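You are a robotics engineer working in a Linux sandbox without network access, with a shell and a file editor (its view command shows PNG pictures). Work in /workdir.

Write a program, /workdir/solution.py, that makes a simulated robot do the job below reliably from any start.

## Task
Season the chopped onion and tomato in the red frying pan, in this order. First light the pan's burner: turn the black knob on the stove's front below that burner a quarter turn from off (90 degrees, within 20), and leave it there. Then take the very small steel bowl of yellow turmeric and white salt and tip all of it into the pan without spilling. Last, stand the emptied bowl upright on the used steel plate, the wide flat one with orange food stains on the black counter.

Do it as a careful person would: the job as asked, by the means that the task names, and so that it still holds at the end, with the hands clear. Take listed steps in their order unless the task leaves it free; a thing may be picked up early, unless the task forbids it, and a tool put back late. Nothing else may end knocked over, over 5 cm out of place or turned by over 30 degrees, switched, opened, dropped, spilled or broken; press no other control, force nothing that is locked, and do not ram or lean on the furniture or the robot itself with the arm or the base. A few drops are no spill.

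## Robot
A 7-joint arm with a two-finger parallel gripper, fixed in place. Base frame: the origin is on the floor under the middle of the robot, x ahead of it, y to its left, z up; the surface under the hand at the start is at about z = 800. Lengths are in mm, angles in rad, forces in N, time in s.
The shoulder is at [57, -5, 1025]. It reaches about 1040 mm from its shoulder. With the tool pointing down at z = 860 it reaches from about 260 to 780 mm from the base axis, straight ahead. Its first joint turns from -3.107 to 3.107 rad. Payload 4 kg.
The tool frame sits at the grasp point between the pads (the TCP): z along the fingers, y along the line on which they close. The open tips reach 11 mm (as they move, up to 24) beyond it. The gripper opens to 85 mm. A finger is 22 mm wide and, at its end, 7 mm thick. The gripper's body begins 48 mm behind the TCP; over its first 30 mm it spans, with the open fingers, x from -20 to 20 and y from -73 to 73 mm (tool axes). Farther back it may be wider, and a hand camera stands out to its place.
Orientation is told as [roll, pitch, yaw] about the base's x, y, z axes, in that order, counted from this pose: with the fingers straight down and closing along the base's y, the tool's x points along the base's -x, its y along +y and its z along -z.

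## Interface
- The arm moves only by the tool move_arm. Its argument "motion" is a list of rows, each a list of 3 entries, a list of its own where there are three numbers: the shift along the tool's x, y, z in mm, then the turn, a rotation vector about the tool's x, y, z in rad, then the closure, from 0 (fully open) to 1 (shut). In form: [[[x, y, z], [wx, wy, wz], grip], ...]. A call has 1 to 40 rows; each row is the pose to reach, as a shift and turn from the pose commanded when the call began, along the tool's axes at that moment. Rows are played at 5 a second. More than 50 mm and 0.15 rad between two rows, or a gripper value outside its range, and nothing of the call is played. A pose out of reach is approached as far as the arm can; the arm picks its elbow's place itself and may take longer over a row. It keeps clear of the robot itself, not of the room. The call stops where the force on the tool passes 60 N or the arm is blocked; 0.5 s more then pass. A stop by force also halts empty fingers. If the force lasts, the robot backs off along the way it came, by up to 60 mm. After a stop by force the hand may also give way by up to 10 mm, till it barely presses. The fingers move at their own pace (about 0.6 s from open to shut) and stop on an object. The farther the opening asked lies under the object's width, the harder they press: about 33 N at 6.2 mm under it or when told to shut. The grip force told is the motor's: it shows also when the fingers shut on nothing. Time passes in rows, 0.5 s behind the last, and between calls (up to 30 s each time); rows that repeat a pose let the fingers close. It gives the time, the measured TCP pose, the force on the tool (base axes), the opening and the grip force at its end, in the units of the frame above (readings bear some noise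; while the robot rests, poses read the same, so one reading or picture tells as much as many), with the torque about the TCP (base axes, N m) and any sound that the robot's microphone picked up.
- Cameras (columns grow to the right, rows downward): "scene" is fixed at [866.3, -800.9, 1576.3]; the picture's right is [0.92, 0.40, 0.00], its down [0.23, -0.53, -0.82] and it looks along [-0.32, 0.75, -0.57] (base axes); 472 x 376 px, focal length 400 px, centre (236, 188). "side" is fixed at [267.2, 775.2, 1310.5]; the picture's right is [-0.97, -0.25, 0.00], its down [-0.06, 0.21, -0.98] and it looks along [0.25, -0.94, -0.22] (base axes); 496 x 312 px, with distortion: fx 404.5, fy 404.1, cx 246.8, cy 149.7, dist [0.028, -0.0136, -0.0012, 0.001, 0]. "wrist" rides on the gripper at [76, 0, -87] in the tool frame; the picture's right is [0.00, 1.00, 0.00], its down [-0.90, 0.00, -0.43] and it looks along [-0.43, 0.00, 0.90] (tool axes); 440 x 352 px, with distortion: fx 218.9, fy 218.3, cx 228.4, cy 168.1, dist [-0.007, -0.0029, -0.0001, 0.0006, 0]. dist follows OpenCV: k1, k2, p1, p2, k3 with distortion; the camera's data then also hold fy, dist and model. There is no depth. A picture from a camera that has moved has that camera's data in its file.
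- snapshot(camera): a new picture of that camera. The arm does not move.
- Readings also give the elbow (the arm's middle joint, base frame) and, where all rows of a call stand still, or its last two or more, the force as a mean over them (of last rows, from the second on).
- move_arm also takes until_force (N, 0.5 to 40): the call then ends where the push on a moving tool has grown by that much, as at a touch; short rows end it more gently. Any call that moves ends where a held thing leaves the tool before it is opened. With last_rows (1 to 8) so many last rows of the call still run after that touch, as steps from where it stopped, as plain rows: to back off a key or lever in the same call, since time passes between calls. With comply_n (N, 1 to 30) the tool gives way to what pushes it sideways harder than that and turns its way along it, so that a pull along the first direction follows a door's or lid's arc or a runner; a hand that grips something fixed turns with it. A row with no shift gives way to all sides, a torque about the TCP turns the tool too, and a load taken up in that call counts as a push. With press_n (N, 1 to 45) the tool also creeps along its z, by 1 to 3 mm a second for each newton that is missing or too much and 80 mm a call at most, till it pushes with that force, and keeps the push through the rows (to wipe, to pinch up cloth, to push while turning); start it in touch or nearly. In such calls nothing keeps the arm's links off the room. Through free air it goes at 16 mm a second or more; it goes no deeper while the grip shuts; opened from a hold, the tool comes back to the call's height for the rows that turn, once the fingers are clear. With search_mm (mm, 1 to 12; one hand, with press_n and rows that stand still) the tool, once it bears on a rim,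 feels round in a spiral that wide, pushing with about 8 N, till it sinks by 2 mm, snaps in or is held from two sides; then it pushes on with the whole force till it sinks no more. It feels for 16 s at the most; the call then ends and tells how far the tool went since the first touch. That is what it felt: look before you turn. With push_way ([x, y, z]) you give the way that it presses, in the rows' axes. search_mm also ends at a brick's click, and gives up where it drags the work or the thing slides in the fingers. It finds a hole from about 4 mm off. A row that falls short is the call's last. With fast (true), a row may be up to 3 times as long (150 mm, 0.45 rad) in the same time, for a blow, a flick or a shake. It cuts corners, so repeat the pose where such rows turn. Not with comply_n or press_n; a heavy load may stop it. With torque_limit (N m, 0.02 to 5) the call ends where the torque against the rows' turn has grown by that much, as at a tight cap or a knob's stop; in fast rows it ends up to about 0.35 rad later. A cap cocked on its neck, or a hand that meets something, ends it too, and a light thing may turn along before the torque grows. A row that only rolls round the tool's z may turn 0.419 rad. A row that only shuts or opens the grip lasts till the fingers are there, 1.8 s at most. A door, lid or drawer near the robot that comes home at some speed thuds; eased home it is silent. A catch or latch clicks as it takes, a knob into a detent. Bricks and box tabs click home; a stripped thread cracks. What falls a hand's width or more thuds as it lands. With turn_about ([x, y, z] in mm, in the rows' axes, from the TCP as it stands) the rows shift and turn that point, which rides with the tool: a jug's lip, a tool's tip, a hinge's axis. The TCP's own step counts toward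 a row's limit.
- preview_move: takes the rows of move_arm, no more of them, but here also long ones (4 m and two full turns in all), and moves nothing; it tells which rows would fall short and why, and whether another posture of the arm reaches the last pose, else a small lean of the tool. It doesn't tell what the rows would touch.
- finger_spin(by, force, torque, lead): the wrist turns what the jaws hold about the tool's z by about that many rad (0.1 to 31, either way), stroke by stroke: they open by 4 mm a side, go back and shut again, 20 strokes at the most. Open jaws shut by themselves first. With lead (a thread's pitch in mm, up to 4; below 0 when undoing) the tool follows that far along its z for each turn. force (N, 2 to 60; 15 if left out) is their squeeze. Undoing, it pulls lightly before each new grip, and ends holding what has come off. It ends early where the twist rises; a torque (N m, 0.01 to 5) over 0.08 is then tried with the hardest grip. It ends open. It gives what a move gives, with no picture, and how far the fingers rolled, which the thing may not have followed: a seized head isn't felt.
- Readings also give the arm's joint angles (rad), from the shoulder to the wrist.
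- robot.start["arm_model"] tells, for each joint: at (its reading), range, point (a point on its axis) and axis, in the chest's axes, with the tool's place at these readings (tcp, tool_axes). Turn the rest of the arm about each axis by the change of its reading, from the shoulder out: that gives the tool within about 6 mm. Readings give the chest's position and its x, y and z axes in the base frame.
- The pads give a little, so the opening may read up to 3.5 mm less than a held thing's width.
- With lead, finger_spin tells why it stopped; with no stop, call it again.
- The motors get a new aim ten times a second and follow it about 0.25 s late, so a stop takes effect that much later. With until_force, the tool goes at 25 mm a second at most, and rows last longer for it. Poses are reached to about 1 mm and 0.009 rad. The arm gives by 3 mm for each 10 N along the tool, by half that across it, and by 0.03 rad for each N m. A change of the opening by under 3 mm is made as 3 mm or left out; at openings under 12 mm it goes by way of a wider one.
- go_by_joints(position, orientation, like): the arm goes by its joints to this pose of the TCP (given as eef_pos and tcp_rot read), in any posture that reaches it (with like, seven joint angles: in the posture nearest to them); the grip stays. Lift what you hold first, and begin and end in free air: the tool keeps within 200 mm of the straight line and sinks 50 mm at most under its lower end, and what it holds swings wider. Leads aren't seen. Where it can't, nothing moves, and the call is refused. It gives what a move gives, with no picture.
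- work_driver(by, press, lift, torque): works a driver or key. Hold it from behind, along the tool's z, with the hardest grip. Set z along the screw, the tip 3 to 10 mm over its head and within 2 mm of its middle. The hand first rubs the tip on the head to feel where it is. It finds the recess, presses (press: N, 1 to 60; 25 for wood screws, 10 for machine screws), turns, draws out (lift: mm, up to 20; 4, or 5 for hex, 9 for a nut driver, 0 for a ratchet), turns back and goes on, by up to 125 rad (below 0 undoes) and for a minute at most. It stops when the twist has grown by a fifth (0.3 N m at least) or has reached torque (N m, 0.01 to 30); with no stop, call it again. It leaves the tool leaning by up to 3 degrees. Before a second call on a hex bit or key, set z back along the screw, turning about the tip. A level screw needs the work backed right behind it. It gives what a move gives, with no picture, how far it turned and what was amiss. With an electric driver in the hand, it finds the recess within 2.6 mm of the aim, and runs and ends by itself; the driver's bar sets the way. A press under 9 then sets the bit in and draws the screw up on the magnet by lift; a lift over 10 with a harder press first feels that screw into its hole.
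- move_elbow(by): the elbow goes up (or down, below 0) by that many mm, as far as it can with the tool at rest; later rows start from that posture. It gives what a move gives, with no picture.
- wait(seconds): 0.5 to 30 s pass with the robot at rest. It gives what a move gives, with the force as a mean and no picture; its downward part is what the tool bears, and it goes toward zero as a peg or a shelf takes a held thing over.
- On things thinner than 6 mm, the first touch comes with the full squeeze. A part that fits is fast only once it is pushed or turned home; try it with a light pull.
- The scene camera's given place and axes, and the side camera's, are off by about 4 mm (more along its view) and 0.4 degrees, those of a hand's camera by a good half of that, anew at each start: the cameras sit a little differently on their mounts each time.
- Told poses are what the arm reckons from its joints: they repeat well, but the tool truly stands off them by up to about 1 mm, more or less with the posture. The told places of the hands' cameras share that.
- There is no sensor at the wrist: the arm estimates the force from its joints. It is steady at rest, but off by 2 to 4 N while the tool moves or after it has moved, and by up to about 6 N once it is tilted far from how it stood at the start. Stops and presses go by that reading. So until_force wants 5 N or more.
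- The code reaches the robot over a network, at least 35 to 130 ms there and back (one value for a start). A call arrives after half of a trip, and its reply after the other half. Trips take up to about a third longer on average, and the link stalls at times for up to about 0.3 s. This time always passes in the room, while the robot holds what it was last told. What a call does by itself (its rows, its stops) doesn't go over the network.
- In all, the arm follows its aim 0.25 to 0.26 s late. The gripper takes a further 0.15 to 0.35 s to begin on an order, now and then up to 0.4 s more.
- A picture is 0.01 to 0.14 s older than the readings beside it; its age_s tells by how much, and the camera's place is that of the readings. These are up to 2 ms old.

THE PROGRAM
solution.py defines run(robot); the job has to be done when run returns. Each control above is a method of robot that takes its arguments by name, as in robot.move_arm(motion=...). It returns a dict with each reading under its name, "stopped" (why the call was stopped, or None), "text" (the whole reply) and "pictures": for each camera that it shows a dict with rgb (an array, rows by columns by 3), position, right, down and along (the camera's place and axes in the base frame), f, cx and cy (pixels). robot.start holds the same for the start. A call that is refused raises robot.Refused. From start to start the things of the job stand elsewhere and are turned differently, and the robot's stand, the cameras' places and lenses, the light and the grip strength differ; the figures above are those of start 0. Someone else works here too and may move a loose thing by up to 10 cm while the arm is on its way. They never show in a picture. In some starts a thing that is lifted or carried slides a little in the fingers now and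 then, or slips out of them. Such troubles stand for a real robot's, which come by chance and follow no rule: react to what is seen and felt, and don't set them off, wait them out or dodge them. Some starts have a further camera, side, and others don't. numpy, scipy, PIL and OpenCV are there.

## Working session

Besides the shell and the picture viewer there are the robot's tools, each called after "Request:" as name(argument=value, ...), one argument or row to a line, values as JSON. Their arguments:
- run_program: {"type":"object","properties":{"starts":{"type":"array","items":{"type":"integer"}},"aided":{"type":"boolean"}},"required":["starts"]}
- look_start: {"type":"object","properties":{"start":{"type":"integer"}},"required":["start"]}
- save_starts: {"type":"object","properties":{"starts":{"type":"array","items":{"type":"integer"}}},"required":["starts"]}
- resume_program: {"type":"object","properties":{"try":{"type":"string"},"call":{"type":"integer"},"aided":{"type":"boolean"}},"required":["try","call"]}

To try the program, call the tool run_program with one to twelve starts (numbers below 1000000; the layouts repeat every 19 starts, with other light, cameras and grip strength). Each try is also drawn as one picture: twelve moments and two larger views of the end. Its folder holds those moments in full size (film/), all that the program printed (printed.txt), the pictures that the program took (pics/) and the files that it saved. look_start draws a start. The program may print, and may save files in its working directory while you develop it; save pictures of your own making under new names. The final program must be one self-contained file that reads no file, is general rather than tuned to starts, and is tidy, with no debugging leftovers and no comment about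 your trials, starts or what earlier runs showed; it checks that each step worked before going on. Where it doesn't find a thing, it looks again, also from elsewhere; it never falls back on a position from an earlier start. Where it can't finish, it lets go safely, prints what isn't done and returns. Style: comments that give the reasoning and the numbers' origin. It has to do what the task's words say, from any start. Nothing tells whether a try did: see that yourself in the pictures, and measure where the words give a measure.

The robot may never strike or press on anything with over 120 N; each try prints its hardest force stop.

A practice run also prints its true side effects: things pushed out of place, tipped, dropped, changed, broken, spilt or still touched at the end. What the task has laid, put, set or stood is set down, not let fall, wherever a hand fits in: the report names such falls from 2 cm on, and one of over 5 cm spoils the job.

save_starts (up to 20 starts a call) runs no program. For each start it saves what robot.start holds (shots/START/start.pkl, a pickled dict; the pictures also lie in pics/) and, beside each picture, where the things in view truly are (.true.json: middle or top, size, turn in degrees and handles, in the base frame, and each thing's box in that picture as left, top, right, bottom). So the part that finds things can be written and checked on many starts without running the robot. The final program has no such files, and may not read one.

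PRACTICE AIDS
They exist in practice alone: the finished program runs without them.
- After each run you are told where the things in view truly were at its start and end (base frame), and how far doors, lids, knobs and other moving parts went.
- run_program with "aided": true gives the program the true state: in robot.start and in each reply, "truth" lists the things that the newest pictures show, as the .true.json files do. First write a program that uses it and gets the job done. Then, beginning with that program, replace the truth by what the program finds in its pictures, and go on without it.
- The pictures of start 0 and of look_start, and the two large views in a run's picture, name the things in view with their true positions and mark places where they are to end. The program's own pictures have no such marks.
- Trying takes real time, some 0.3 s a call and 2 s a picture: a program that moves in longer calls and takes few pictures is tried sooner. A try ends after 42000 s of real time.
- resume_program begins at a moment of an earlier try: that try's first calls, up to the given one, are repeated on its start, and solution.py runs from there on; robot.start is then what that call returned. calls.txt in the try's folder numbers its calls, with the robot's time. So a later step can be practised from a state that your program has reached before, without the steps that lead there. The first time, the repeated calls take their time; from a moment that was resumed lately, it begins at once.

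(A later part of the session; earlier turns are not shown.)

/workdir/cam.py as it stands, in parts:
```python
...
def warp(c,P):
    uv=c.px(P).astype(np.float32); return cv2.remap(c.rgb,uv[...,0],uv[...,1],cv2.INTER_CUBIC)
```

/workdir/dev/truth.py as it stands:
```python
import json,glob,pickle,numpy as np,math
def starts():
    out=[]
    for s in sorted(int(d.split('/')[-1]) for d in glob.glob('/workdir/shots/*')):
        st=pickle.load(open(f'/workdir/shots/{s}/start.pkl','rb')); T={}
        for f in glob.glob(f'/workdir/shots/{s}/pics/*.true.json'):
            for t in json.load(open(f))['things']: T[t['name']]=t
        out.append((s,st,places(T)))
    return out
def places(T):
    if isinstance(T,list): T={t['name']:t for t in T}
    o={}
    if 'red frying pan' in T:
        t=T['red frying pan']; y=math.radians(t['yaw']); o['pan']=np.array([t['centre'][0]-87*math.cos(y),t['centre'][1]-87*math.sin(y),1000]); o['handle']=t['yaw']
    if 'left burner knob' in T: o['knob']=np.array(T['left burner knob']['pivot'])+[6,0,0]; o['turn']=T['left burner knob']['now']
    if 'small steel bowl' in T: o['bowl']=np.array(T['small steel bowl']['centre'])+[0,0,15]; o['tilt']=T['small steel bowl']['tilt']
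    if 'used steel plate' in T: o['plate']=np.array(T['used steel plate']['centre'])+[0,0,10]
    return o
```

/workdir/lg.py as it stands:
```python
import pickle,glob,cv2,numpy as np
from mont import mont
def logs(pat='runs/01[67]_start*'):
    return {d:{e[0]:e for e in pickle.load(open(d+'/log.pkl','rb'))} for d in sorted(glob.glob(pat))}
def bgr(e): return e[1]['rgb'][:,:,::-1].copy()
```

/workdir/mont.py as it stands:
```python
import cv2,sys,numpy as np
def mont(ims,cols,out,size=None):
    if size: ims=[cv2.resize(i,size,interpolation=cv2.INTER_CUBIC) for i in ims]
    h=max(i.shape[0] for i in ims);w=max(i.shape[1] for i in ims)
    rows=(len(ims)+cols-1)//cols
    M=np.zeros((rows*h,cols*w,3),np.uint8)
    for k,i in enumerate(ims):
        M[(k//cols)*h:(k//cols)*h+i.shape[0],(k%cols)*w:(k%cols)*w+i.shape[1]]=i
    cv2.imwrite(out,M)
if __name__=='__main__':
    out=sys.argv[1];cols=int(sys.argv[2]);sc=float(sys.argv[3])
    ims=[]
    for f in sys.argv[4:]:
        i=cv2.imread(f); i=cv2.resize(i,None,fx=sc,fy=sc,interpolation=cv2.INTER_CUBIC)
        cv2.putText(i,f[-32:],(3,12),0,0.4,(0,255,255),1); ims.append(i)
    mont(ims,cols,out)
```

```bash
cd /workdir; python3 - <<'E'
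import sys; sys.path.insert(0,'dev'); from truth import *
S=starts()
for s,st,P in S:
    if s<19:
        Q=S[s+19][2]; print(s,P['knob'],P['plate'][:2],(P['bowl']-P['knob'])[:2],'|',Q['knob'],Q['plate'][:2],(Q['bowl']-Q['knob'])[:2],Q['handle'],list(S[s+19][1]['pictures']),np.round(S[s+19][1]['pictures']['scene']['position']))
from lg import *
mont([s[1]['pictures']['scene']['rgb'][:,:,::-1] for s in S[19:]],5,'v/a.png',(400,320))
E
```

```text
0 [673.   0. 868.] [ 365. -252.] [  48. -116.] | [673.   0. 868.] [ 365. -252.] [  48. -116.] 155.0 ['scene', 'wrist', 'side'] [ 303. -804. 1612.]
1 [673. -50. 868.] [ 380. -486.] [  48. -116.] | [673. -50. 868.] [ 380. -486.] [  48. -116.] 155.0 ['scene', 'wrist', 'side'] [ 561.  349. 1858.]
2 [673.   0. 868.] [ 361. -266.] [  48. -116.] | [673.   0. 868.] [ 361. -266.] [  48. -116.] 155.0 ['scene', 'wrist', 'side'] [ 665. -733. 1740.]
3 [673.   0. 868.] [ 364. -396.] [  48. -116.] | [673.   0. 868.] [ 364. -396.] [  48. -116.] 155.0 ['scene', 'wrist', 'side'] [ 824. -797. 1720.]
4 [623.   0. 868.] [ 328. -334.] [  48. -116.] | [623.   0. 868.] [ 328. -334.] [  48. -116.] 155.0 ['scene', 'wrist', 'side'] [ 644. -800. 1708.]
5 [623.   0. 868.] [ 301. -378.] [  48. -116.] | [623.   0. 868.] [ 301. -378.] [  48. -116.] 155.0 ['scene', 'wrist', 'side'] [ 524. -765. 1809.]
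6 [623.   0. 868.] [ 304. -342.] [  48. -116.] | [623.   0. 868.] [ 304. -342.] [  48. -116.] 155.0 ['scene', 'wrist', 'side'] [ 837. -810. 1649.]
7 [623.   0. 868.] [ 291. -237.] [  48. -116.] | [623.   0. 868.] [ 291. -237.] [  48. -116.] 155.0 ['scene', 'wrist', 'side'] [  56. -654. 1653.]
8 [623. -50. 868.] [ 322. -462.] [  48. -116.] | [623. -50. 868.] [ 322. -462.] [  48. -116.] 155.0 ['scene', 'wrist', 'side'] [ 292. -862. 1732.]
9 [673.  50. 868.] [ 387. -304.] [  48. -116.] | [673.  50. 868.] [ 387. -304.] [  48. -116.] 155.0 ['scene', 'wrist', 'side'] [ 698. -673. 1789.]
10 [623.   0. 868.] [ 286. -227.] [  48. -116.] | [623.   0. 868.] [ 286. -227.] [  48. -116.] 155.0 ['scene', 'wrist', 'side'] [ 458. -751. 1695.]
11 [623.   0. 868.] [ 301. -448.] [  48. -116.] | [623.   0. 868.] [ 301. -448.] [  48. -116.] 155.0 ['scene', 'wrist', 'side'] [ 692.  452. 1804.]
12 [623. -50. 868.] [ 294. -380.] [  48. -116.] | [623. -50. 868.] [ 294. -380.] [  48. -116.] 155.0 ['scene', 'wrist', 'side'] [ 746.  353. 1838.]
13 [623.  50. 868.] [ 332. -191.] [  48. -116.] | [623.  50. 868.] [ 332. -191.] [  48. -116.] 155.0 ['scene', 'wrist', 'side'] [ 685. -723. 1633.]
14 [623.  50. 868.] [ 303. -252.] [  48. -116.] | [623.  50. 868.] [ 303. -252.] [  48. -116.] 155.0 ['scene', 'wrist', 'side'] [ 563. -639. 1820.]
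15 [623. -50. 868.] [ 306. -378.] [  48. -116.] | [623. -50. 868.] [ 306. -378.] [  48. -116.] 155.0 ['scene', 'wrist', 'side'] [ 789. -939. 1563.]
16 [623.  50. 868.] [ 318. -188.] [  48. -116.] | [623.  50. 868.] [ 318. -188.] [  48. -116.] 155.0 ['scene', 'wrist', 'side'] [ 810. -494. 1807.]
17 [673.   0. 868.] [ 355. -257.] [  48. -116.] | [673.   0. 868.] [ 355. -257.] [  48. -116.] 155.0 ['scene', 'wrist', 'side'] [ 594. -637. 1814.]
18 [623.  50. 868.] [ 304. -270.] [  48. -116.] | [623.  50. 868.] [ 304. -270.] [  48. -116.] 155.0 ['scene', 'wrist', 'side'] [ 210. -555. 1834.]
```

View /workdir/v/a.png

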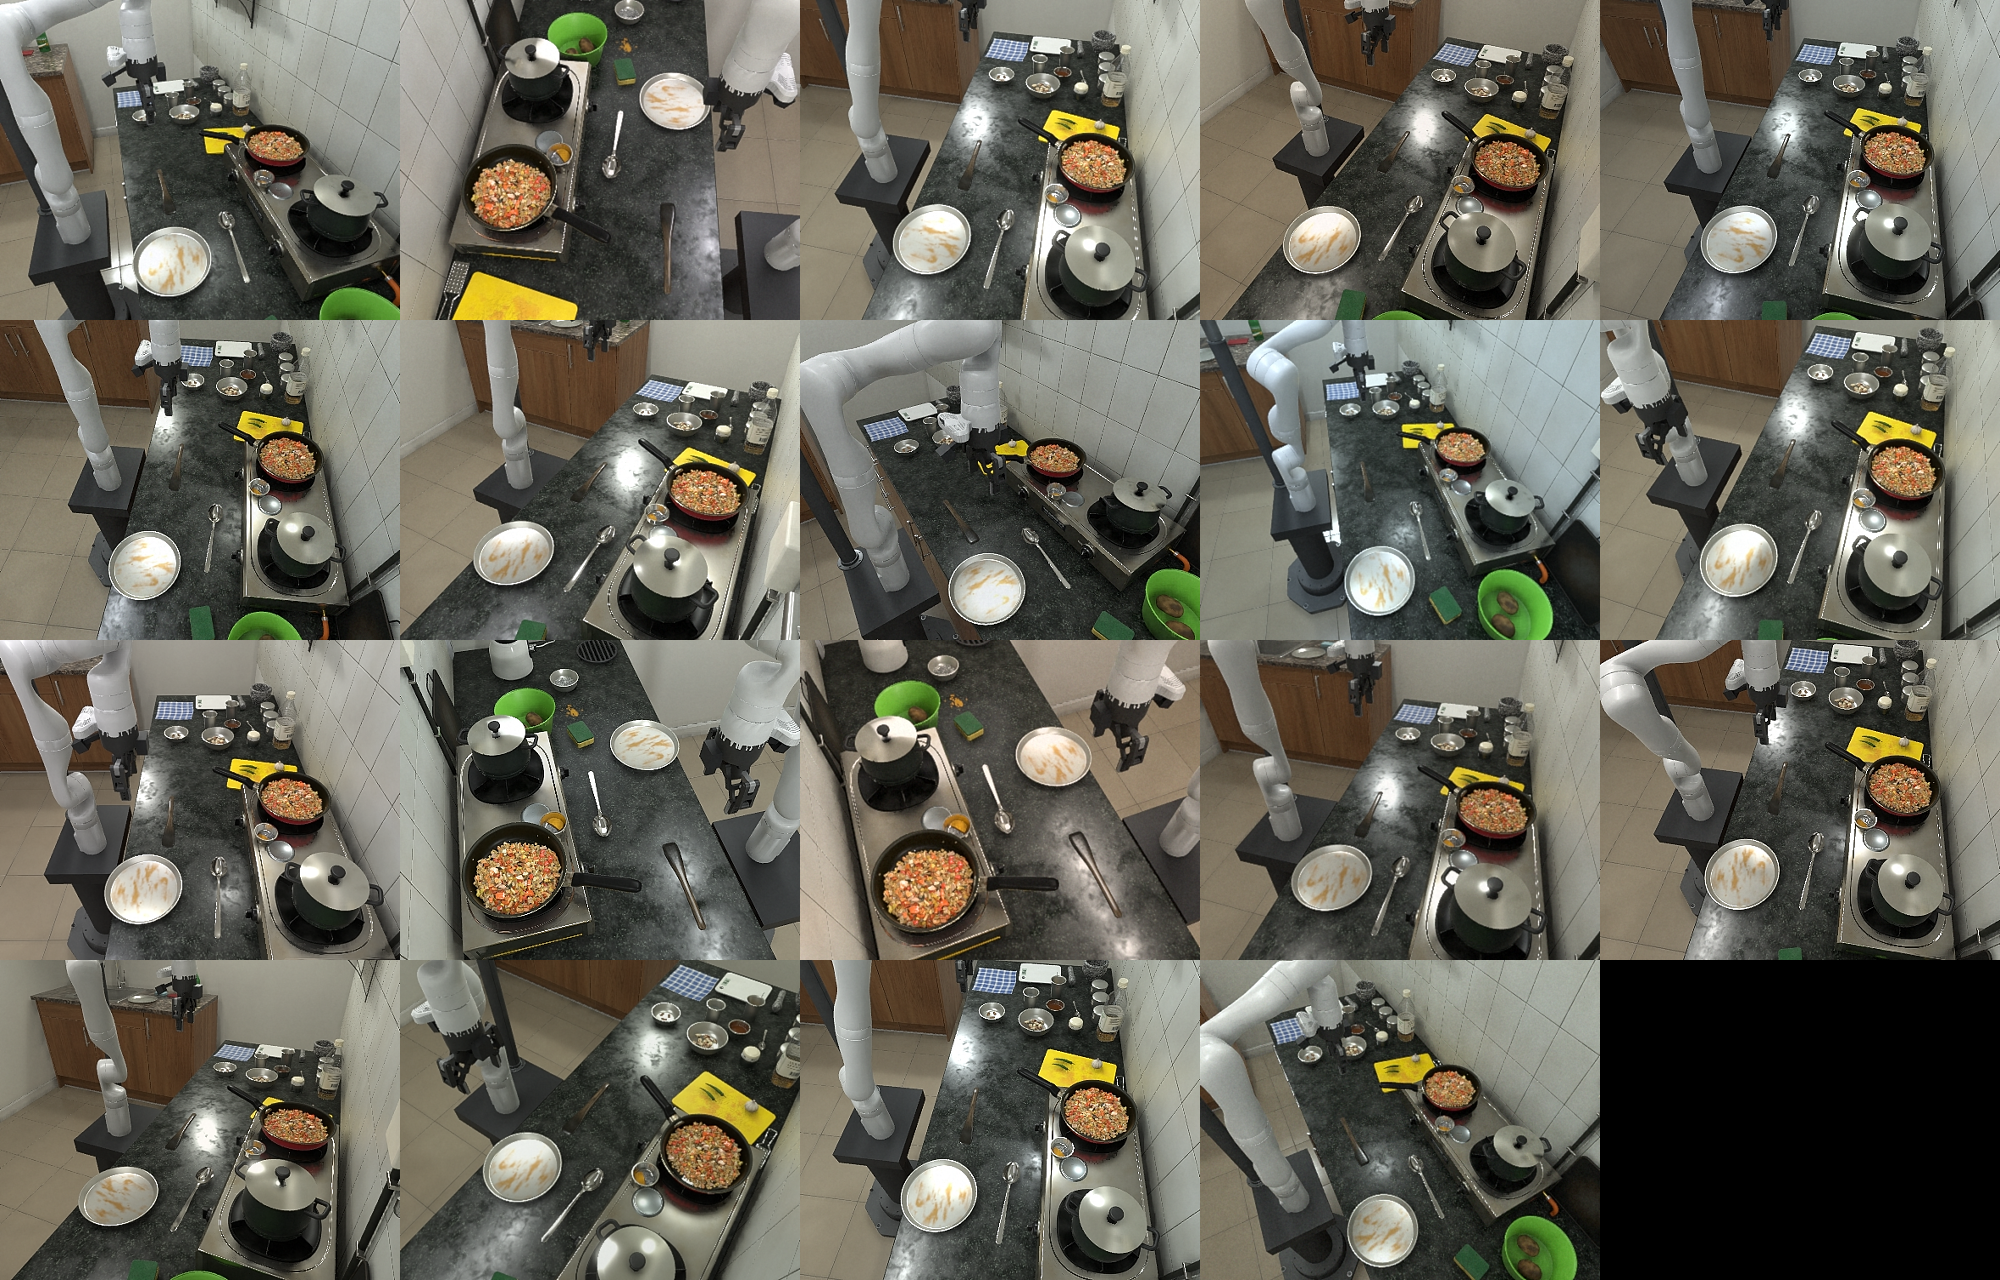

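```bash
cd /workdir; cat > dev/st1.py <<'E'
import sys; sys.path[:0]=['dev','.']
from truth import *; from cam import *; from lg import *
S=starts()
def disc(c,r,z,n=40):
    g=np.linspace(-r,r,n); X,Y=np.meshgrid(g,g); m=X*X+Y*Y<r*r
    return np.stack([X[m]+c[0],Y[m]+c[1],np.full(m.sum(),z)],-1)[None]
def st(name,items):
    rows=[]
    for pic,P in items:
        im=warp(Cam(pic),P); h=cv2.cvtColor(im,cv2.COLOR_RGB2HSV)[0].astype(int); H=(h[:,0]+90)%180-90
        yield_=(H,h[:,1],h[:,2]); rows.append(np.r_[np.percentile(H,[5,25,50,75,95]),np.percentile(h[:,1],[5,50,95]),np.percentile(h[:,2],[5,50,95])])
    r=np.array(rows); print(name,'H5,25,50,75,95 S5,50,95 V5,50,95'); print(' min',r.min(0).round()); print(' max',r.max(0).round())
st('food scene',[(s['pictures']['scene'],disc(P['pan'],70,978)) for _,s,P in S])
st('plate scene',[(s['pictures']['scene'],disc(P['plate'],80,805)) for _,s,P in S])
st('board scene',[(s['pictures']['wrist'],disc(P['knob']+[0,290,0],40,810)) for _,s,P in S if s['eef_pos'][1]>150])
L=logs()
for t in ('s1','b0'):
  st('food '+t,[(l[t][1],disc(places(l[t][2])['pan'],70,978)) for l in L.values()])
for t in ('b0','b1','b3'):
  st('turm '+t,[(l[t][1],disc(places(l[t][2])['bowl']+[-9,-7,0],6,928)) for l in L.values()])
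st('plate t2',[(l['e2'][1],disc(places(l['e2'][2])['plate'],80,805)) for l in L.values()])
E
python3 dev/st1.py
```

```text
food scene H5,25,50,75,95 S5,50,95 V5,50,95
 min [  9.  12.  14.  16.  17.  55. 117. 155.  68. 135. 198.]
 max [ 11.  14.  17.  19.  22.  99. 155. 229. 134. 196. 253.]
plate scene H5,25,50,75,95 S5,50,95 V5,50,95
 min [-90. -90. -76.  17.  19.   0.  11.  61. 120. 137. 164.]
 max [ 20.  24.  42.  80.  87.  25.  49. 126. 209. 244. 255.]
board scene H5,25,50,75,95 S5,50,95 V5,50,95
 min [ 24.  25.  25.  25.  25. 182. 195. 203. 161. 199. 203.]
 max [ 26.  27.  28.  28.  28. 207. 219. 227. 240. 244. 248.]
food s1 H5,25,50,75,95 S5,50,95 V5,50,95
 min [  9.  12.  15.  17.  19.  60. 128. 180. 102. 163. 210.]
 max [ 10.  14.  17.  19.  24.  89. 150. 201. 147. 221. 255.]
food b0 H5,25,50,75,95 S5,50,95 V5,50,95
 min [  9.  12.  15.  17.  19.  65. 131. 183.  96. 151. 195.]
 max [ 10.  14.  17.  19.  21.  89. 151. 202. 155. 217. 255.]
turm b0 H5,25,50,75,95 S5,50,95 V5,50,95
 min [ 19.  20.  20.  20.  20. 169. 204. 207. 156. 169. 180.]
 max [ 21.  21.  21.  21.  21. 209. 214. 220. 222. 241. 252.]
turm b1 H5,25,50,75,95 S5,50,95 V5,50,95
 min [ 19.  19.  20.  20.  20. 178. 207. 212. 139. 153. 166.]
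 max [ 21.  21.  21.  21.  21. 210. 216. 222. 201. 219. 232.]
turm b3 H5,25,50,75,95 S5,50,95 V5,50,95
 min [ 19.  19.  19.  20.  20. 198. 210. 214. 140. 162. 172.]
 max [ 20.  21.  21.  21.  21. 213. 219. 224. 185. 212. 232.]
plate t2 H5,25,50,75,95 S5,50,95 V5,50,95
 min [ 17.  18.  20.  22.  24.   7.  15.  93.  92. 138. 158.]
 max [ 19.  24.  40.  60.  79.  24.  39. 115. 130. 201. 228.]
```

```bash
cd /workdir; cat > dev/p0_head.py <<'E'
import math

import cv2
import numpy as np
from scipy.optimize import least_squares
from scipy.spatial.transform import Rotation

COUNTER_Z = 800.0
STOVE_TOP_Z = COUNTER_Z + 117
KNOB_Z = COUNTER_Z + 68
PAN_RIM_Z = COUNTER_Z + 200
PAN_RADIUS = 117.0
BOWL_RADIUS = 34.3
BOWL_HEIGHT = 31.0
PLATE_RADIUS = 119.0
PLATE_RIM_Z = COUNTER_Z + 21
UP = np.array([0.0, 0.0, 1.0])
TOOL_DOWN = np.diag([-1.0, 1.0, -1.0])

def turn(axis, degrees):
    axis = np.asarray(axis, float)
    return Rotation.from_rotvec(axis / np.linalg.norm(axis) * math.radians(degrees)).as_matrix()

def level(degrees):
    angle = np.radians(degrees)
    return np.stack([np.cos(angle), np.sin(angle), 0 * angle], -1)

def bearing(vector):
    return math.degrees(math.atan2(vector[1], vector[0]))
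E
cat > dev/p1_vis.py <<'E'
class View:
    """One picture with its camera model."""

    def __init__(self, picture, hand=None):
        rgb = np.ascontiguousarray(picture["rgb"], np.uint8)
        self.origin = np.array(picture["position"], float)
        self.axes = np.array([picture["right"], picture["down"], picture["along"]], float)
        self.focal = np.array([picture["f"], picture.get("fy", picture["f"])], float)
        self.middle = np.array([picture["cx"], picture["cy"]], float) - 0.5
        self.dist = list(picture.get("dist", [0.0] * 5))
        self.rgb = cv2.GaussianBlur(rgb.astype(np.float32), (0, 0), 0.6)
        self.grey = self.rgb.mean(axis=2)
        hue, self.saturation, self.value = cv2.split(cv2.cvtColor(self.rgb / 255, cv2.COLOR_RGB2HSV))
        self.hue = (hue + 180) % 360 - 180
        self.free = np.ones(rgb.shape[:2], np.uint8)
        for solid in hand or []:
            outline = cv2.convexHull(np.round(self.project(solid)).astype(np.int32))
            cv2.fillConvexPoly(self.free, outline, 0)

    def project(self, points):
        local = (points - self.origin) @ self.axes.T
        x, y = np.moveaxis(local[..., :2] / np.maximum(local[..., 2:], 1e-3), -1, 0)
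        k1, k2, p1, p2, k3 = self.dist
        r2 = np.minimum(x * x + y * y, 3.0)
        gain = 1 + r2 * (k1 + r2 * (k2 + r2 * k3))
        bent = [x * gain + 2 * p1 * x * y + p2 * (r2 + 2 * x * x),
                y * gain + 2 * p2 * x * y + p1 * (r2 + 2 * y * y)]
        return np.stack(bent, -1) * self.focal + self.middle

    def read(self, image, points):
        """Values of an image at points in space; NaN where they are out of view or behind the hand."""
        pixels = np.clip(self.project(points), -9, 9999).astype(np.float32)
        rows = pixels.reshape(-1, pixels.shape[-2], 2)
        image = image.astype(np.float32)
        image[self.free == 0] = np.nan
        values = cv2.remap(image, rows, None, cv2.INTER_LINEAR, borderValue=[np.nan] * 4)
        return values.reshape(pixels.shape[:-1] + image.shape[2:])

    def coloured(self, hues, saturation, value):
        return ((self.hue > hues[0]) & (self.hue < hues[1])
                & (self.saturation > saturation) & (self.value > value))


def hand_solids(position, rotation, gap):
    half = gap / 2
    finger = [(x, half + y, z) for x in (-12, 12) for y, z in ((-1, 21 - gap / 10), (8, 21 - gap / 10), (-1, -30), (10, -30))]
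    link = [(x, half + y, z) for x in (-15, 21) for y, z in ((0, -18), (16, -18), (-8, -50), (35, -60))]
    palm = [(x, y, -48) for x in (-20, 24) for y in (-40, 40)]
    solids = [np.array(part) * (1, side, 1) for part in (finger, link) for side in (1, -1)] + [np.array(palm)]
    return [solid @ rotation.T + position for solid in solids]


def plan(middle, half, step):
    """Points of a level square grid round a point."""
    ticks = np.arange(-half, half + step / 2, step)
    x, y = np.meshgrid(ticks, ticks, indexing="ij")
    return np.stack([x, y, 0 * x], -1) + middle


def ring_mean(values, inner, outer, step, least=0.3):
    """Mean of a plan's seen values over a ring round each of its points; 0 where little is seen."""
    distance = np.linalg.norm(plan(0, step * math.ceil(outer / step), step), axis=-1)
    kernel = ((distance >= inner) & (distance <= outer)).astype(np.float32)
    kernel /= kernel.sum()
    total, seen = (cv2.filter2D(layer.astype(np.float32), -1, kernel, borderType=cv2.BORDER_CONSTANT)
                   for layer in (np.nan_to_num(values), np.isfinite(values)))
    return total / np.maximum(seen, least)


def peak(points, score):
    index = np.unravel_index(np.argmax(score), score.shape)
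    return points[index], float(score[index])


def climb(score, start, spread):
    """Cross-entropy search for the top of a score that rates many candidates at once."""
    random = np.random.default_rng(0)
    mean, root = np.array(start, float), np.diag(spread)
    for _ in range(14):
        trials = mean + random.standard_normal((300, len(mean))) @ root
        best = trials[np.argsort(score(trials))[-25:]]
        cover = (best - mean).T @ (best - mean) / len(best) + np.diag(np.square(spread)) * 1e-6
        mean, root = best.mean(axis=0), np.linalg.cholesky(cover).T
    return mean, float(score(mean[None])[0])


def spot_pan(view):
    step = 5
    points = plan(np.array([500, 0, PAN_RIM_Z - 22]), 700, step)
    food = view.read(view.coloured((0, 46), 0.25, 0.35), points)
    tomato = view.read(view.coloured((-10, 23), 0.55, 0.4), points)
    dark = view.read(view.value < 0.3, points + 15 * UP)
    score = (ring_mean(food, 0, 85, step, 0.6) * np.minimum(ring_mean(tomato, 0, 85, step) / 0.03, 1)
             * ring_mean(dark, 95, 112, step))
    place, quality = peak(points, score)
    return place + 22 * UP, quality


def spot_plate(view):
    step = 4
    points = plan(np.array([400, 0, PLATE_RIM_Z]), 800, step)
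    level_ = view.read(view.grey, points)
    stain = view.read(view.coloured((20, 50), 0.22, 0.4) & (view.saturation < 0.7), points - 15 * UP)
    plain = view.read(view.saturation < 0.22, points)
    inside, outside = ring_mean(level_, 0, PLATE_RADIUS - 4, step), ring_mean(level_, PLATE_RADIUS + 4, PLATE_RADIUS + 30, step, 0.1)
    score = ((inside - outside) / (inside + outside + 20) * ring_mean(plain, 0, PLATE_RADIUS, step)
             * np.minimum(ring_mean(stain, 0, 85, step) / 0.05, 1))
    return peak(points, score)
E
cat > dev/load.py <<'E'
import sys,glob; sys.path[:0]=['/workdir/dev','/workdir']
for f in sorted(glob.glob('/workdir/dev/p[0-9]_*.py')): exec(compile(open(f).read(),f,'exec'))
from truth import *; from lg import *
np.set_printoptions(precision=1,suppress=True,linewidth=170)
def rpyR(rpy): return Rotation.from_euler('xyz',rpy).as_matrix()@TOOL_DOWN
def sview(st,cam): return View(st['pictures'][cam], hand_solids(np.array(st['eef_pos']),rpyR(st['tcp_rot']),st['finger_gap']) if cam=='wrist' else None)
def lview(e):
    gap=e[5] if len(e)>5 else (68 if e[0][0] in 'hpt' else 85)
    return View(e[1],hand_solids(e[3],e[4],gap))
def show(v,pts=(),mask=True):
    im=v.rgb[:,:,::-1].astype(np.uint8).copy(); im=cv2.resize(im,None,fx=2,fy=2,interpolation=cv2.INTER_CUBIC)
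    if mask:
        c,_=cv2.findContours(cv2.resize(1-v.free,None,fx=2,fy=2,interpolation=0),0,1); cv2.drawContours(im,c,-1,(255,0,255),1)
    for P,col in pts:
        for u in v.project(np.array(P).reshape(-1,3)): cv2.circle(im,tuple(np.round((u+.25)*2).astype(int).tolist()),1,col,-1)
    return im
E
cat > dev/t1.py <<'E'
from load import *
import time
L=logs(); l=list(L.values())[1]
mont([show(lview(l[t])) for t in ('k2','h2','e1','p1')],2,'v/a.png')
t=time.time()
for s,st,P in starts():
    o=f'{s:2d}'
    for f,k in ((spot_pan,'pan'),(spot_plate,'plate')):
      for cam in st['pictures']:
        p,q=f(sview(st,cam)); o+=f' | {cam[:2]} {np.linalg.norm((p-P[k])[:2]):4.0f} {q:.2f}'
      o+=' ||'
    print(o)
print(time.time()-t)
E
python3 dev/t1.py
```

```text
 0 | sc   29 0.67 | wr 1249 0.00 | si   36 0.56 || | sc   14 0.48 | wr    1 0.34 | si    4 0.41 ||
 1 | sc   12 0.60 | wr   59 0.10 | si    9 0.60 || | sc    4 0.42 | wr    4 0.45 | si    4 0.41 ||
 2 | sc   19 0.67 | wr   78 0.27 | si   31 0.59 || | sc   11 0.41 | wr  489 0.35 | si    9 0.34 ||
 3 | sc   33 0.64 | wr   98 0.27 | si   57 0.77 || | sc    8 0.42 | wr 1113 0.34 | si    9 0.36 ||
 4 | sc   34 0.66 | wr 1208 -0.00 | si   19 0.56 || | sc   14 0.47 | wr    4 0.39 | si    2 0.50 ||
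 5 | sc   25 0.70 | wr   55 0.73 | si   23 0.58 || | sc    4 0.39 | wr    2 0.37 | si    2 0.51 ||
 6 | sc   13 0.57 | wr   48 0.61 | si   19 0.59 || | sc    4 0.36 | wr    4 0.46 | si    6 0.49 ||
 7 | sc   19 0.78 | wr   53 0.60 | si   23 0.58 || | sc    5 0.34 | wr    3 0.44 | si    3 0.44 ||
 8 | sc    8 0.71 | wr   49 0.66 | si   47 0.52 || | sc   14 0.37 | wr    3 0.51 | si    6 0.43 ||
 9 | sc    9 0.61 | wr   66 0.28 | si    2 0.61 || | sc    1 0.44 | wr    6 0.37 | si    4 0.41 ||
10 | sc   15 0.75 | wr   53 0.74 | si   27 0.65 || | sc   10 0.47 | wr    4 0.42 | si    6 0.43 ||
11 | sc   41 0.66 | wr   53 0.59 | si   45 0.53 || | sc   12 0.37 | wr    5 0.47 | si   13 0.39 ||
12 | sc    8 0.61 | wr   81 0.37 | si   14 0.63 || | sc   13 0.41 | wr 1020 0.37 | si    2 0.47 ||
13 | sc   19 0.63 | wr  195 0.03 | si    5 0.58 || | sc    4 0.47 | wr    1 0.37 | si    3 0.47 ||
14 | sc   38 0.76 | wr  161 0.01 | si   30 0.56 || | sc   12 0.44 | wr    1 0.34 | si    3 0.41 ||
15 | sc   12 0.62 | wr   54 0.61 | si   31 0.56 || | sc   10 0.42 | wr    6 0.43 | si    3 0.31 ||
16 | sc   21 0.85 | wr   50 0.64 | si   34 0.71 || | sc    2 0.43 | wr    2 0.40 | si    6 0.43 ||
17 | sc   23 0.61 | wr   54 0.63 | si   32 0.61 || | sc    8 0.28 | wr    4 0.45 | si    7 0.38 ||
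18 | sc   23 0.64 | wr   52 0.53 | si   43 0.71 || | sc    2 0.47 | wr    6 0.55 | si    6 0.43 ||
19 | sc   12 0.60 | wr   78 0.24 | si   13 0.56 || | sc   19 0.31 | wr    1 0.33 | si    8 0.44 ||
20 | sc   27 0.80 | wr   63 0.25 | si   12 0.60 || | sc    8 0.44 | wr    7 0.47 | si    2 0.47 ||
21 | sc   19 0.60 | wr  168 0.28 | si   27 0.61 || | sc    9 0.46 | wr    2 0.46 | si    7 0.33 ||
22 | sc   24 0.72 | wr   48 0.29 | si   16 0.59 || | sc    9 0.36 | wr    6 0.43 | si    4 0.42 ||
23 | sc   14 0.66 | wr  146 0.00 | si   30 0.55 || | sc    7 0.47 | wr    7 0.50 | si    6 0.37 ||
24 | sc   30 0.68 | wr   48 0.60 | si   27 0.61 || | sc    5 0.44 | wr    2 0.42 | si    2 0.49 ||
25 | sc    5 0.58 | wr   49 0.64 | si   40 0.55 || | sc    4 0.38 | wr    2 0.46 | si   13 0.49 ||
26 | sc   27 0.71 | wr  190 0.08 | si   11 0.59 || | sc    3 0.46 | wr    3 0.31 | si    3 0.35 ||
27 | sc    9 0.57 | wr   44 0.61 | si   33 0.60 || | sc   10 0.46 | wr    6 0.50 | si    3 0.44 ||
28 | sc    8 0.60 | wr 1278 -0.00 | si   45 0.50 || | sc    5 0.41 | wr    4 0.41 | si    5 0.46 ||
29 | sc   10 0.61 | wr  123 0.07 | si   31 0.55 || | sc    2 0.47 | wr    2 0.34 | si    5 0.37 ||
30 | sc   21 0.83 | wr   49 0.60 | si   26 0.59 || | sc   11 0.35 | wr    5 0.51 | si    1 0.50 ||
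31 | sc   26 0.82 | wr   53 0.56 | si   21 0.43 || | sc  565 0.31 | wr    4 0.42 | si    4 0.46 ||
32 | sc   12 0.63 | wr   53 0.63 | si   24 0.62 || | sc   11 0.41 | wr    1 0.34 | si    1 0.44 ||
33 | sc   15 0.71 | wr   44 0.59 | si   22 0.56 || | sc    6 0.40 | wr    5 0.42 | si   13 0.35 ||
34 | sc   19 0.65 | wr   53 0.64 | si   18 0.62 || | sc    3 0.36 | wr    3 0.44 | si    3 0.43 ||
35 | sc    5 0.78 | wr  191 0.02 | si   37 0.60 || | sc   10 0.40 | wr    2 0.39 | si    7 0.51 ||
36 | sc    9 0.68 | wr  160 0.25 | si   19 0.62 || | sc    7 0.46 | wr    1 0.50 | si    4 0.48 ||
37 | sc   27 0.68 | wr   54 0.57 | si    6 0.60 || | sc   10 0.45 | wr    2 0.41 | si    4 0.45 ||
20.183067321777344
```

View /workdir/v/a.png

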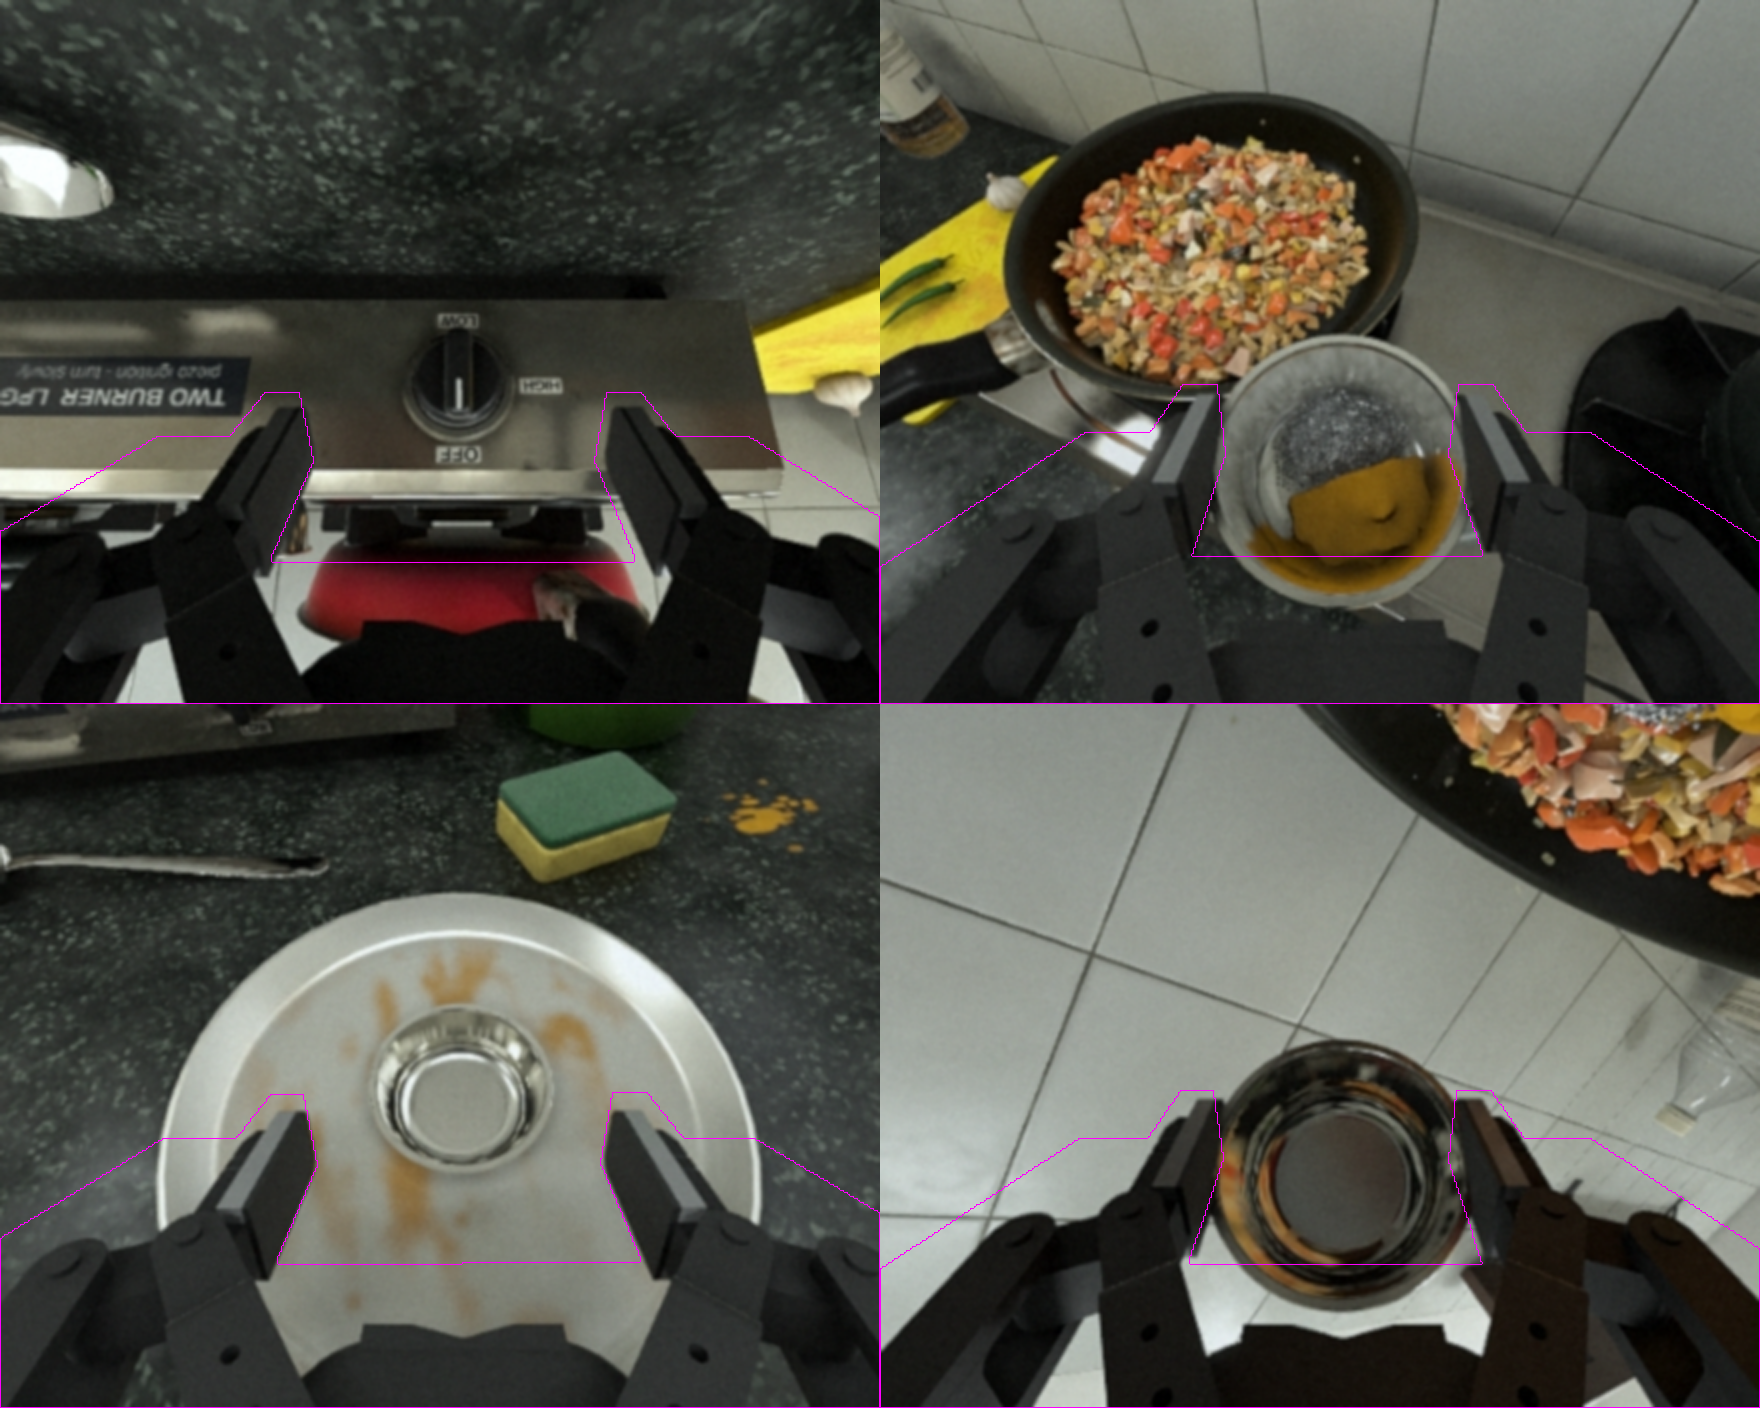

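```bash
cd /workdir; python3 - <<'E'
s=open('dev/p1_vis.py').read()
a=s.index('def hand_solids'); b=s.index('def plan(')
s=s[:a]+'''def hand_solids(position, rotation, gap):
    half, tip = gap / 2, 24 - gap / 7
    finger = [(x, half + y, z) for x in (-11, 11) for y in (-1, 9) for z in (tip, -30)]
    link = [(x, half + y, z) for x in (-13, 13) for y, z in ((3, -26), (22, -26), (-14, -62), (32, -62))]
    palm = [(x, y, -48) for x in (-20, 13) for y in (-40, 40)]
    solids = [np.array(part) * (1, side, 1) for part in (finger, link) for side in (1, -1)] + [np.array(palm)]
    return [solid @ rotation.T + position for solid in solids]


'''+s[b:]
a=s.index('def spot_pan')
s=s[:a]+'''def rim_points(centres, radius, normals=UP, count=72):
    """Points round circles: (candidates, count, 3)."""
    normals = np.broadcast_to(normals, centres.shape)
    first = np.cross(normals, [0.6, 0.8, 0.0])
    first /= np.linalg.norm(first, axis=-1, keepdims=True)
    ring = level(np.arange(count) * 360 / count)
    return centres[:, None] + radius * (ring[:, :1] * first[:, None] + ring[:, 1:2] * np.cross(normals, first)[:, None])


def step_down(inner, outer):
    """How clearly the brightness falls from inner to outer, -1..1; strong edges do not outvote weak ones."""
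    return np.tanh(6 * (inner - outer) / (inner + outer + 20))


def seen_mean(values, least):
    return np.nansum(values, axis=-1) / np.maximum(np.isfinite(values).sum(axis=-1), least * values.shape[-1])


def pixel_size(view, place):
    return np.linalg.norm(place - view.origin) / view.focal[0]


def spot_pan(view):
    step = 5
    points = plan(np.array([500, 0, PAN_RIM_Z - 22]), 700, step)
    food = view.read(view.coloured((0, 46), 0.25, 0.35), points)
    tomato = view.read(view.coloured((-10, 23), 0.55, 0.4), points)
    dark = view.read(view.value < 0.3, points + 15 * UP)
    score = (ring_mean(food, 0, 90, step, 0.8) * np.minimum(ring_mean(tomato, 0, 85, step) / 0.03, 1)
             * np.minimum(ring_mean(dark, 95, 112, step) / 0.25, 1))
    place, quality = peak(points, score)
    return place + 22 * UP, quality


def fit_pan(view, guess):
    width = 1.2 * pixel_size(view, guess)

    def score(centres):
        inner, outer = (view.read(view.rgb, rim_points(centres, PAN_RADIUS + side * width)) for side in (-1, 1))
        edge = np.tanh(5 * np.linalg.norm(inner - outer, axis=-1) / (inner.mean(-1) + outer.mean(-1) + 20))
        dark = view.read(view.value < 0.35, rim_points(centres, PAN_RADIUS - 10))
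        return seen_mean(edge * (0.3 + 0.7 * dark), 0.7)

    points = plan(guess * (1, 1, 0) + PAN_RIM_Z * UP, 40, 2).reshape(-1, 3)
    return climb(score, peak(points, score(points))[0], (2, 2, 2))


def fit_plate(view, guess):
    width = 1.5 * pixel_size(view, guess)

    def score(places):
        centres = np.column_stack([places, np.full(len(places), PLATE_RIM_Z)])
        inner, outer = (view.read(view.grey, rim_points(centres, PLATE_RADIUS + side * width)) for side in (-1, 1))
        return seen_mean(step_down(inner, outer), 0.5)

    points = plan(guess, 24, 2).reshape(-1, 3)[:, :2]
    place, quality = climb(score, peak(points, score(points))[0], (2, 2))
    return np.append(place, PLATE_RIM_Z), quality


def spot_plate(view):
    step = 4
    points = plan(np.array([400, 0, PLATE_RIM_Z]), 800, step)
    level_ = view.read(view.grey, points)
    stain = view.read(view.coloured((20, 50), 0.22, 0.4) & (view.saturation < 0.7), points - 15 * UP)
    plain = view.read(view.saturation < 0.22, points)
    inside, outside = ring_mean(level_, 0, PLATE_RADIUS - 4, step), ring_mean(level_, PLATE_RADIUS + 4, PLATE_RADIUS + 30, step, 0.1)
    score = ((inside - outside) / (inside + outside + 20) * ring_mean(plain, 0, PLATE_RADIUS, step)
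             * np.minimum(ring_mean(stain, 0, 85, step) / 0.05, 1))
    return peak(points, score)
'''
open('dev/p1_vis.py','w').write(s)
E
cat > dev/t1.py <<'E'
from load import *
import time
L=logs(); l=list(L.values())[1]
mont([show(lview(l[t])) for t in ('k2','h2','e1','p1')],2,'v/a.png',(660,528))
t=time.time()
for s,st,P in starts():
    o=f'{s:2d}'
    for f,g,k in ((spot_pan,fit_pan,'pan'),(spot_plate,fit_plate,'plate')):
      for cam in ('scene','wrist'):
        v=sview(st,cam); p,q=f(v); p2,q2=g(v,p); o+=f' | {cam[:2]} {np.linalg.norm((p-P[k])[:2]):4.0f} {q:.2f} > {np.linalg.norm((p2-P[k])):4.0f} {q2:.2f}'
      o+=' ||'
    print(o)
print(time.time()-t)
E
python3 dev/t1.py
```

```text
 0 | sc   19 0.94 >   44 0.80 | wr  140 0.12 >  121 0.26 || | sc   14 0.48 >   13 0.99 | wr    1 0.34 >    4 0.59 ||
 1 | sc   20 1.00 >   58 0.89 | wr   33 0.89 >   31 0.60 || | sc    4 0.42 >    5 0.93 | wr    4 0.45 >    5 0.97 ||
 2 | sc    5 1.00 >   55 0.88 | wr   23 0.96 >   57 0.57 || | sc   11 0.41 >   11 0.96 | wr    4 0.35 >    1 0.74 ||
 3 | sc   23 0.97 >   53 0.78 | wr   31 0.81 >   82 0.32 || | sc    8 0.42 >    8 0.97 | wr 1113 0.34 > 1113 0.39 ||
 4 | sc   29 0.98 >   55 0.88 | wr  121 0.14 >   90 0.24 || | sc   14 0.47 >   15 0.98 | wr    4 0.39 >    2 0.86 ||
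 5 | sc   12 0.97 >   19 0.94 | wr   23 0.98 >   50 0.44 || | sc    4 0.39 >    6 0.68 | wr    2 0.37 >    4 0.93 ||
 6 | sc    9 0.99 >   14 0.72 | wr   21 0.95 >   15 0.72 || | sc    4 0.36 >    5 0.57 | wr    4 0.46 >    3 0.92 ||
 7 | sc    5 0.95 >   15 0.92 | wr   24 0.96 >   26 0.74 || | sc    5 0.34 >    5 0.83 | wr    3 0.44 >    3 0.95 ||
 8 | sc   13 0.98 >   13 0.93 | wr   28 0.96 >   36 0.54 || | sc   14 0.37 >   11 0.79 | wr    3 0.51 >    9 0.90 ||
 9 | sc   18 1.00 >   80 0.85 | wr   23 0.99 >   71 0.51 || | sc    1 0.44 >    2 0.96 | wr    6 0.37 >    3 0.76 ||
10 | sc    5 0.99 >   13 0.92 | wr   19 1.00 >   40 0.56 || | sc   10 0.47 >    9 0.97 | wr    4 0.42 >    2 0.70 ||
11 | sc   27 1.00 >   63 0.91 | wr   23 0.95 >   41 0.71 || | sc   12 0.37 >   11 0.87 | wr    5 0.47 >    4 0.93 ||
12 | sc    6 1.00 >   13 0.76 | wr   36 0.58 >   46 0.45 || | sc   13 0.41 >   11 0.75 | wr 1020 0.37 > 1022 0.34 ||
13 | sc   15 0.99 >   32 0.83 | wr   83 0.44 >   84 0.31 || | sc    4 0.47 >    3 0.97 | wr    1 0.37 >    3 0.81 ||
14 | sc   27 0.95 >   22 0.81 | wr   52 0.43 >   79 0.37 || | sc   12 0.44 >   11 0.95 | wr    1 0.34 >    1 0.56 ||
15 | sc   16 0.99 >   28 0.73 | wr   28 0.96 >   16 0.70 || | sc   10 0.42 >    8 0.94 | wr    6 0.43 >    6 0.94 ||
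16 | sc   21 0.93 >   15 0.84 | wr   19 0.95 >   33 0.47 || | sc    2 0.43 >    5 0.85 | wr    2 0.40 >    1 0.91 ||
17 | sc   31 0.99 >   41 0.70 | wr   25 0.96 >   45 0.39 || | sc    8 0.28 >    8 0.61 | wr    4 0.45 >    6 0.95 ||
18 | sc   16 1.00 >  108 0.83 | wr   24 0.95 >   78 0.43 || | sc    2 0.47 >    3 0.94 | wr    6 0.55 >   14 0.93 ||
19 | sc    2 1.00 >   10 0.71 | wr   28 0.97 >   62 0.54 || | sc   19 0.31 >   14 0.61 | wr    1 0.33 >    4 0.75 ||
20 | sc   21 0.99 >   14 0.90 | wr   28 0.95 >   60 0.60 || | sc    8 0.44 >    6 0.82 | wr    7 0.47 >    6 0.98 ||
21 | sc   20 0.99 >   32 0.73 | wr   49 0.65 >   86 0.23 || | sc    9 0.46 >    9 0.94 | wr    2 0.46 >    4 0.99 ||
22 | sc   12 0.99 >   36 0.86 | wr   17 0.96 >   24 0.60 || | sc    9 0.36 >    9 0.89 | wr    6 0.43 >    4 0.91 ||
23 | sc    5 0.99 >   28 0.83 | wr   53 0.58 >   89 0.28 || | sc    7 0.47 >    8 0.96 | wr    7 0.50 >   10 0.94 ||
24 | sc   20 0.99 >   40 0.88 | wr   24 0.98 >   13 0.68 || | sc    5 0.44 >    7 0.88 | wr    2 0.42 >    1 0.89 ||
25 | sc   10 0.99 >   36 0.72 | wr   21 0.97 >   39 0.51 || | sc    4 0.38 >    3 0.83 | wr    2 0.46 >    4 0.93 ||
26 | sc   14 0.98 >   75 0.86 | wr   94 0.58 >   85 0.30 || | sc    3 0.46 >    3 0.95 | wr    3 0.31 >    2 0.82 ||
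27 | sc   11 0.99 >    7 0.73 | wr   24 0.96 >   11 0.61 || | sc   10 0.46 >   11 0.71 | wr    6 0.50 >   11 0.99 ||
28 | sc    2 1.00 >   15 0.80 | wr  560 0.02 >  562 0.15 || | sc    5 0.41 >    5 0.78 | wr    4 0.41 >    2 0.91 ||
29 | sc   12 0.99 >   34 0.77 | wr   84 0.53 >   76 0.37 || | sc    2 0.47 >    1 0.97 | wr    2 0.34 >    2 0.85 ||
30 | sc   17 0.95 >   11 0.89 | wr   21 0.97 >   11 0.61 || | sc   11 0.35 >   10 0.70 | wr    5 0.51 >   10 0.88 ||
31 | sc   21 0.99 >   14 0.89 | wr   21 0.98 >   34 0.62 || | sc  565 0.31 >  569 0.39 | wr    4 0.42 >    6 0.92 ||
32 | sc   13 1.00 >   23 0.75 | wr   30 0.98 >   18 0.62 || | sc   11 0.41 >   10 0.77 | wr    1 0.34 >    4 0.97 ||
33 | sc    3 0.98 >   10 0.91 | wr   14 0.95 >   30 0.68 || | sc    6 0.40 >    5 0.95 | wr    5 0.42 >    5 0.86 ||
34 | sc    9 0.99 >   24 0.71 | wr   25 0.98 >   16 0.70 || | sc    3 0.36 >    2 0.80 | wr    3 0.44 >    3 0.91 ||
35 | sc   10 0.99 >    7 0.97 | wr   83 0.40 >   80 0.33 || | sc   10 0.40 >    7 0.77 | wr    2 0.39 >    2 0.91 ||
36 | sc    8 0.99 >   13 0.91 | wr   49 0.65 >   92 0.25 || | sc    7 0.46 >    6 0.65 | wr    1 0.50 >    5 0.97 ||
37 | sc   18 1.00 >   25 0.88 | wr   21 0.99 >   38 0.62 || | sc   10 0.45 >    9 0.91 | wr    2 0.41 >    9 0.73 ||
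32.876458168029785
```

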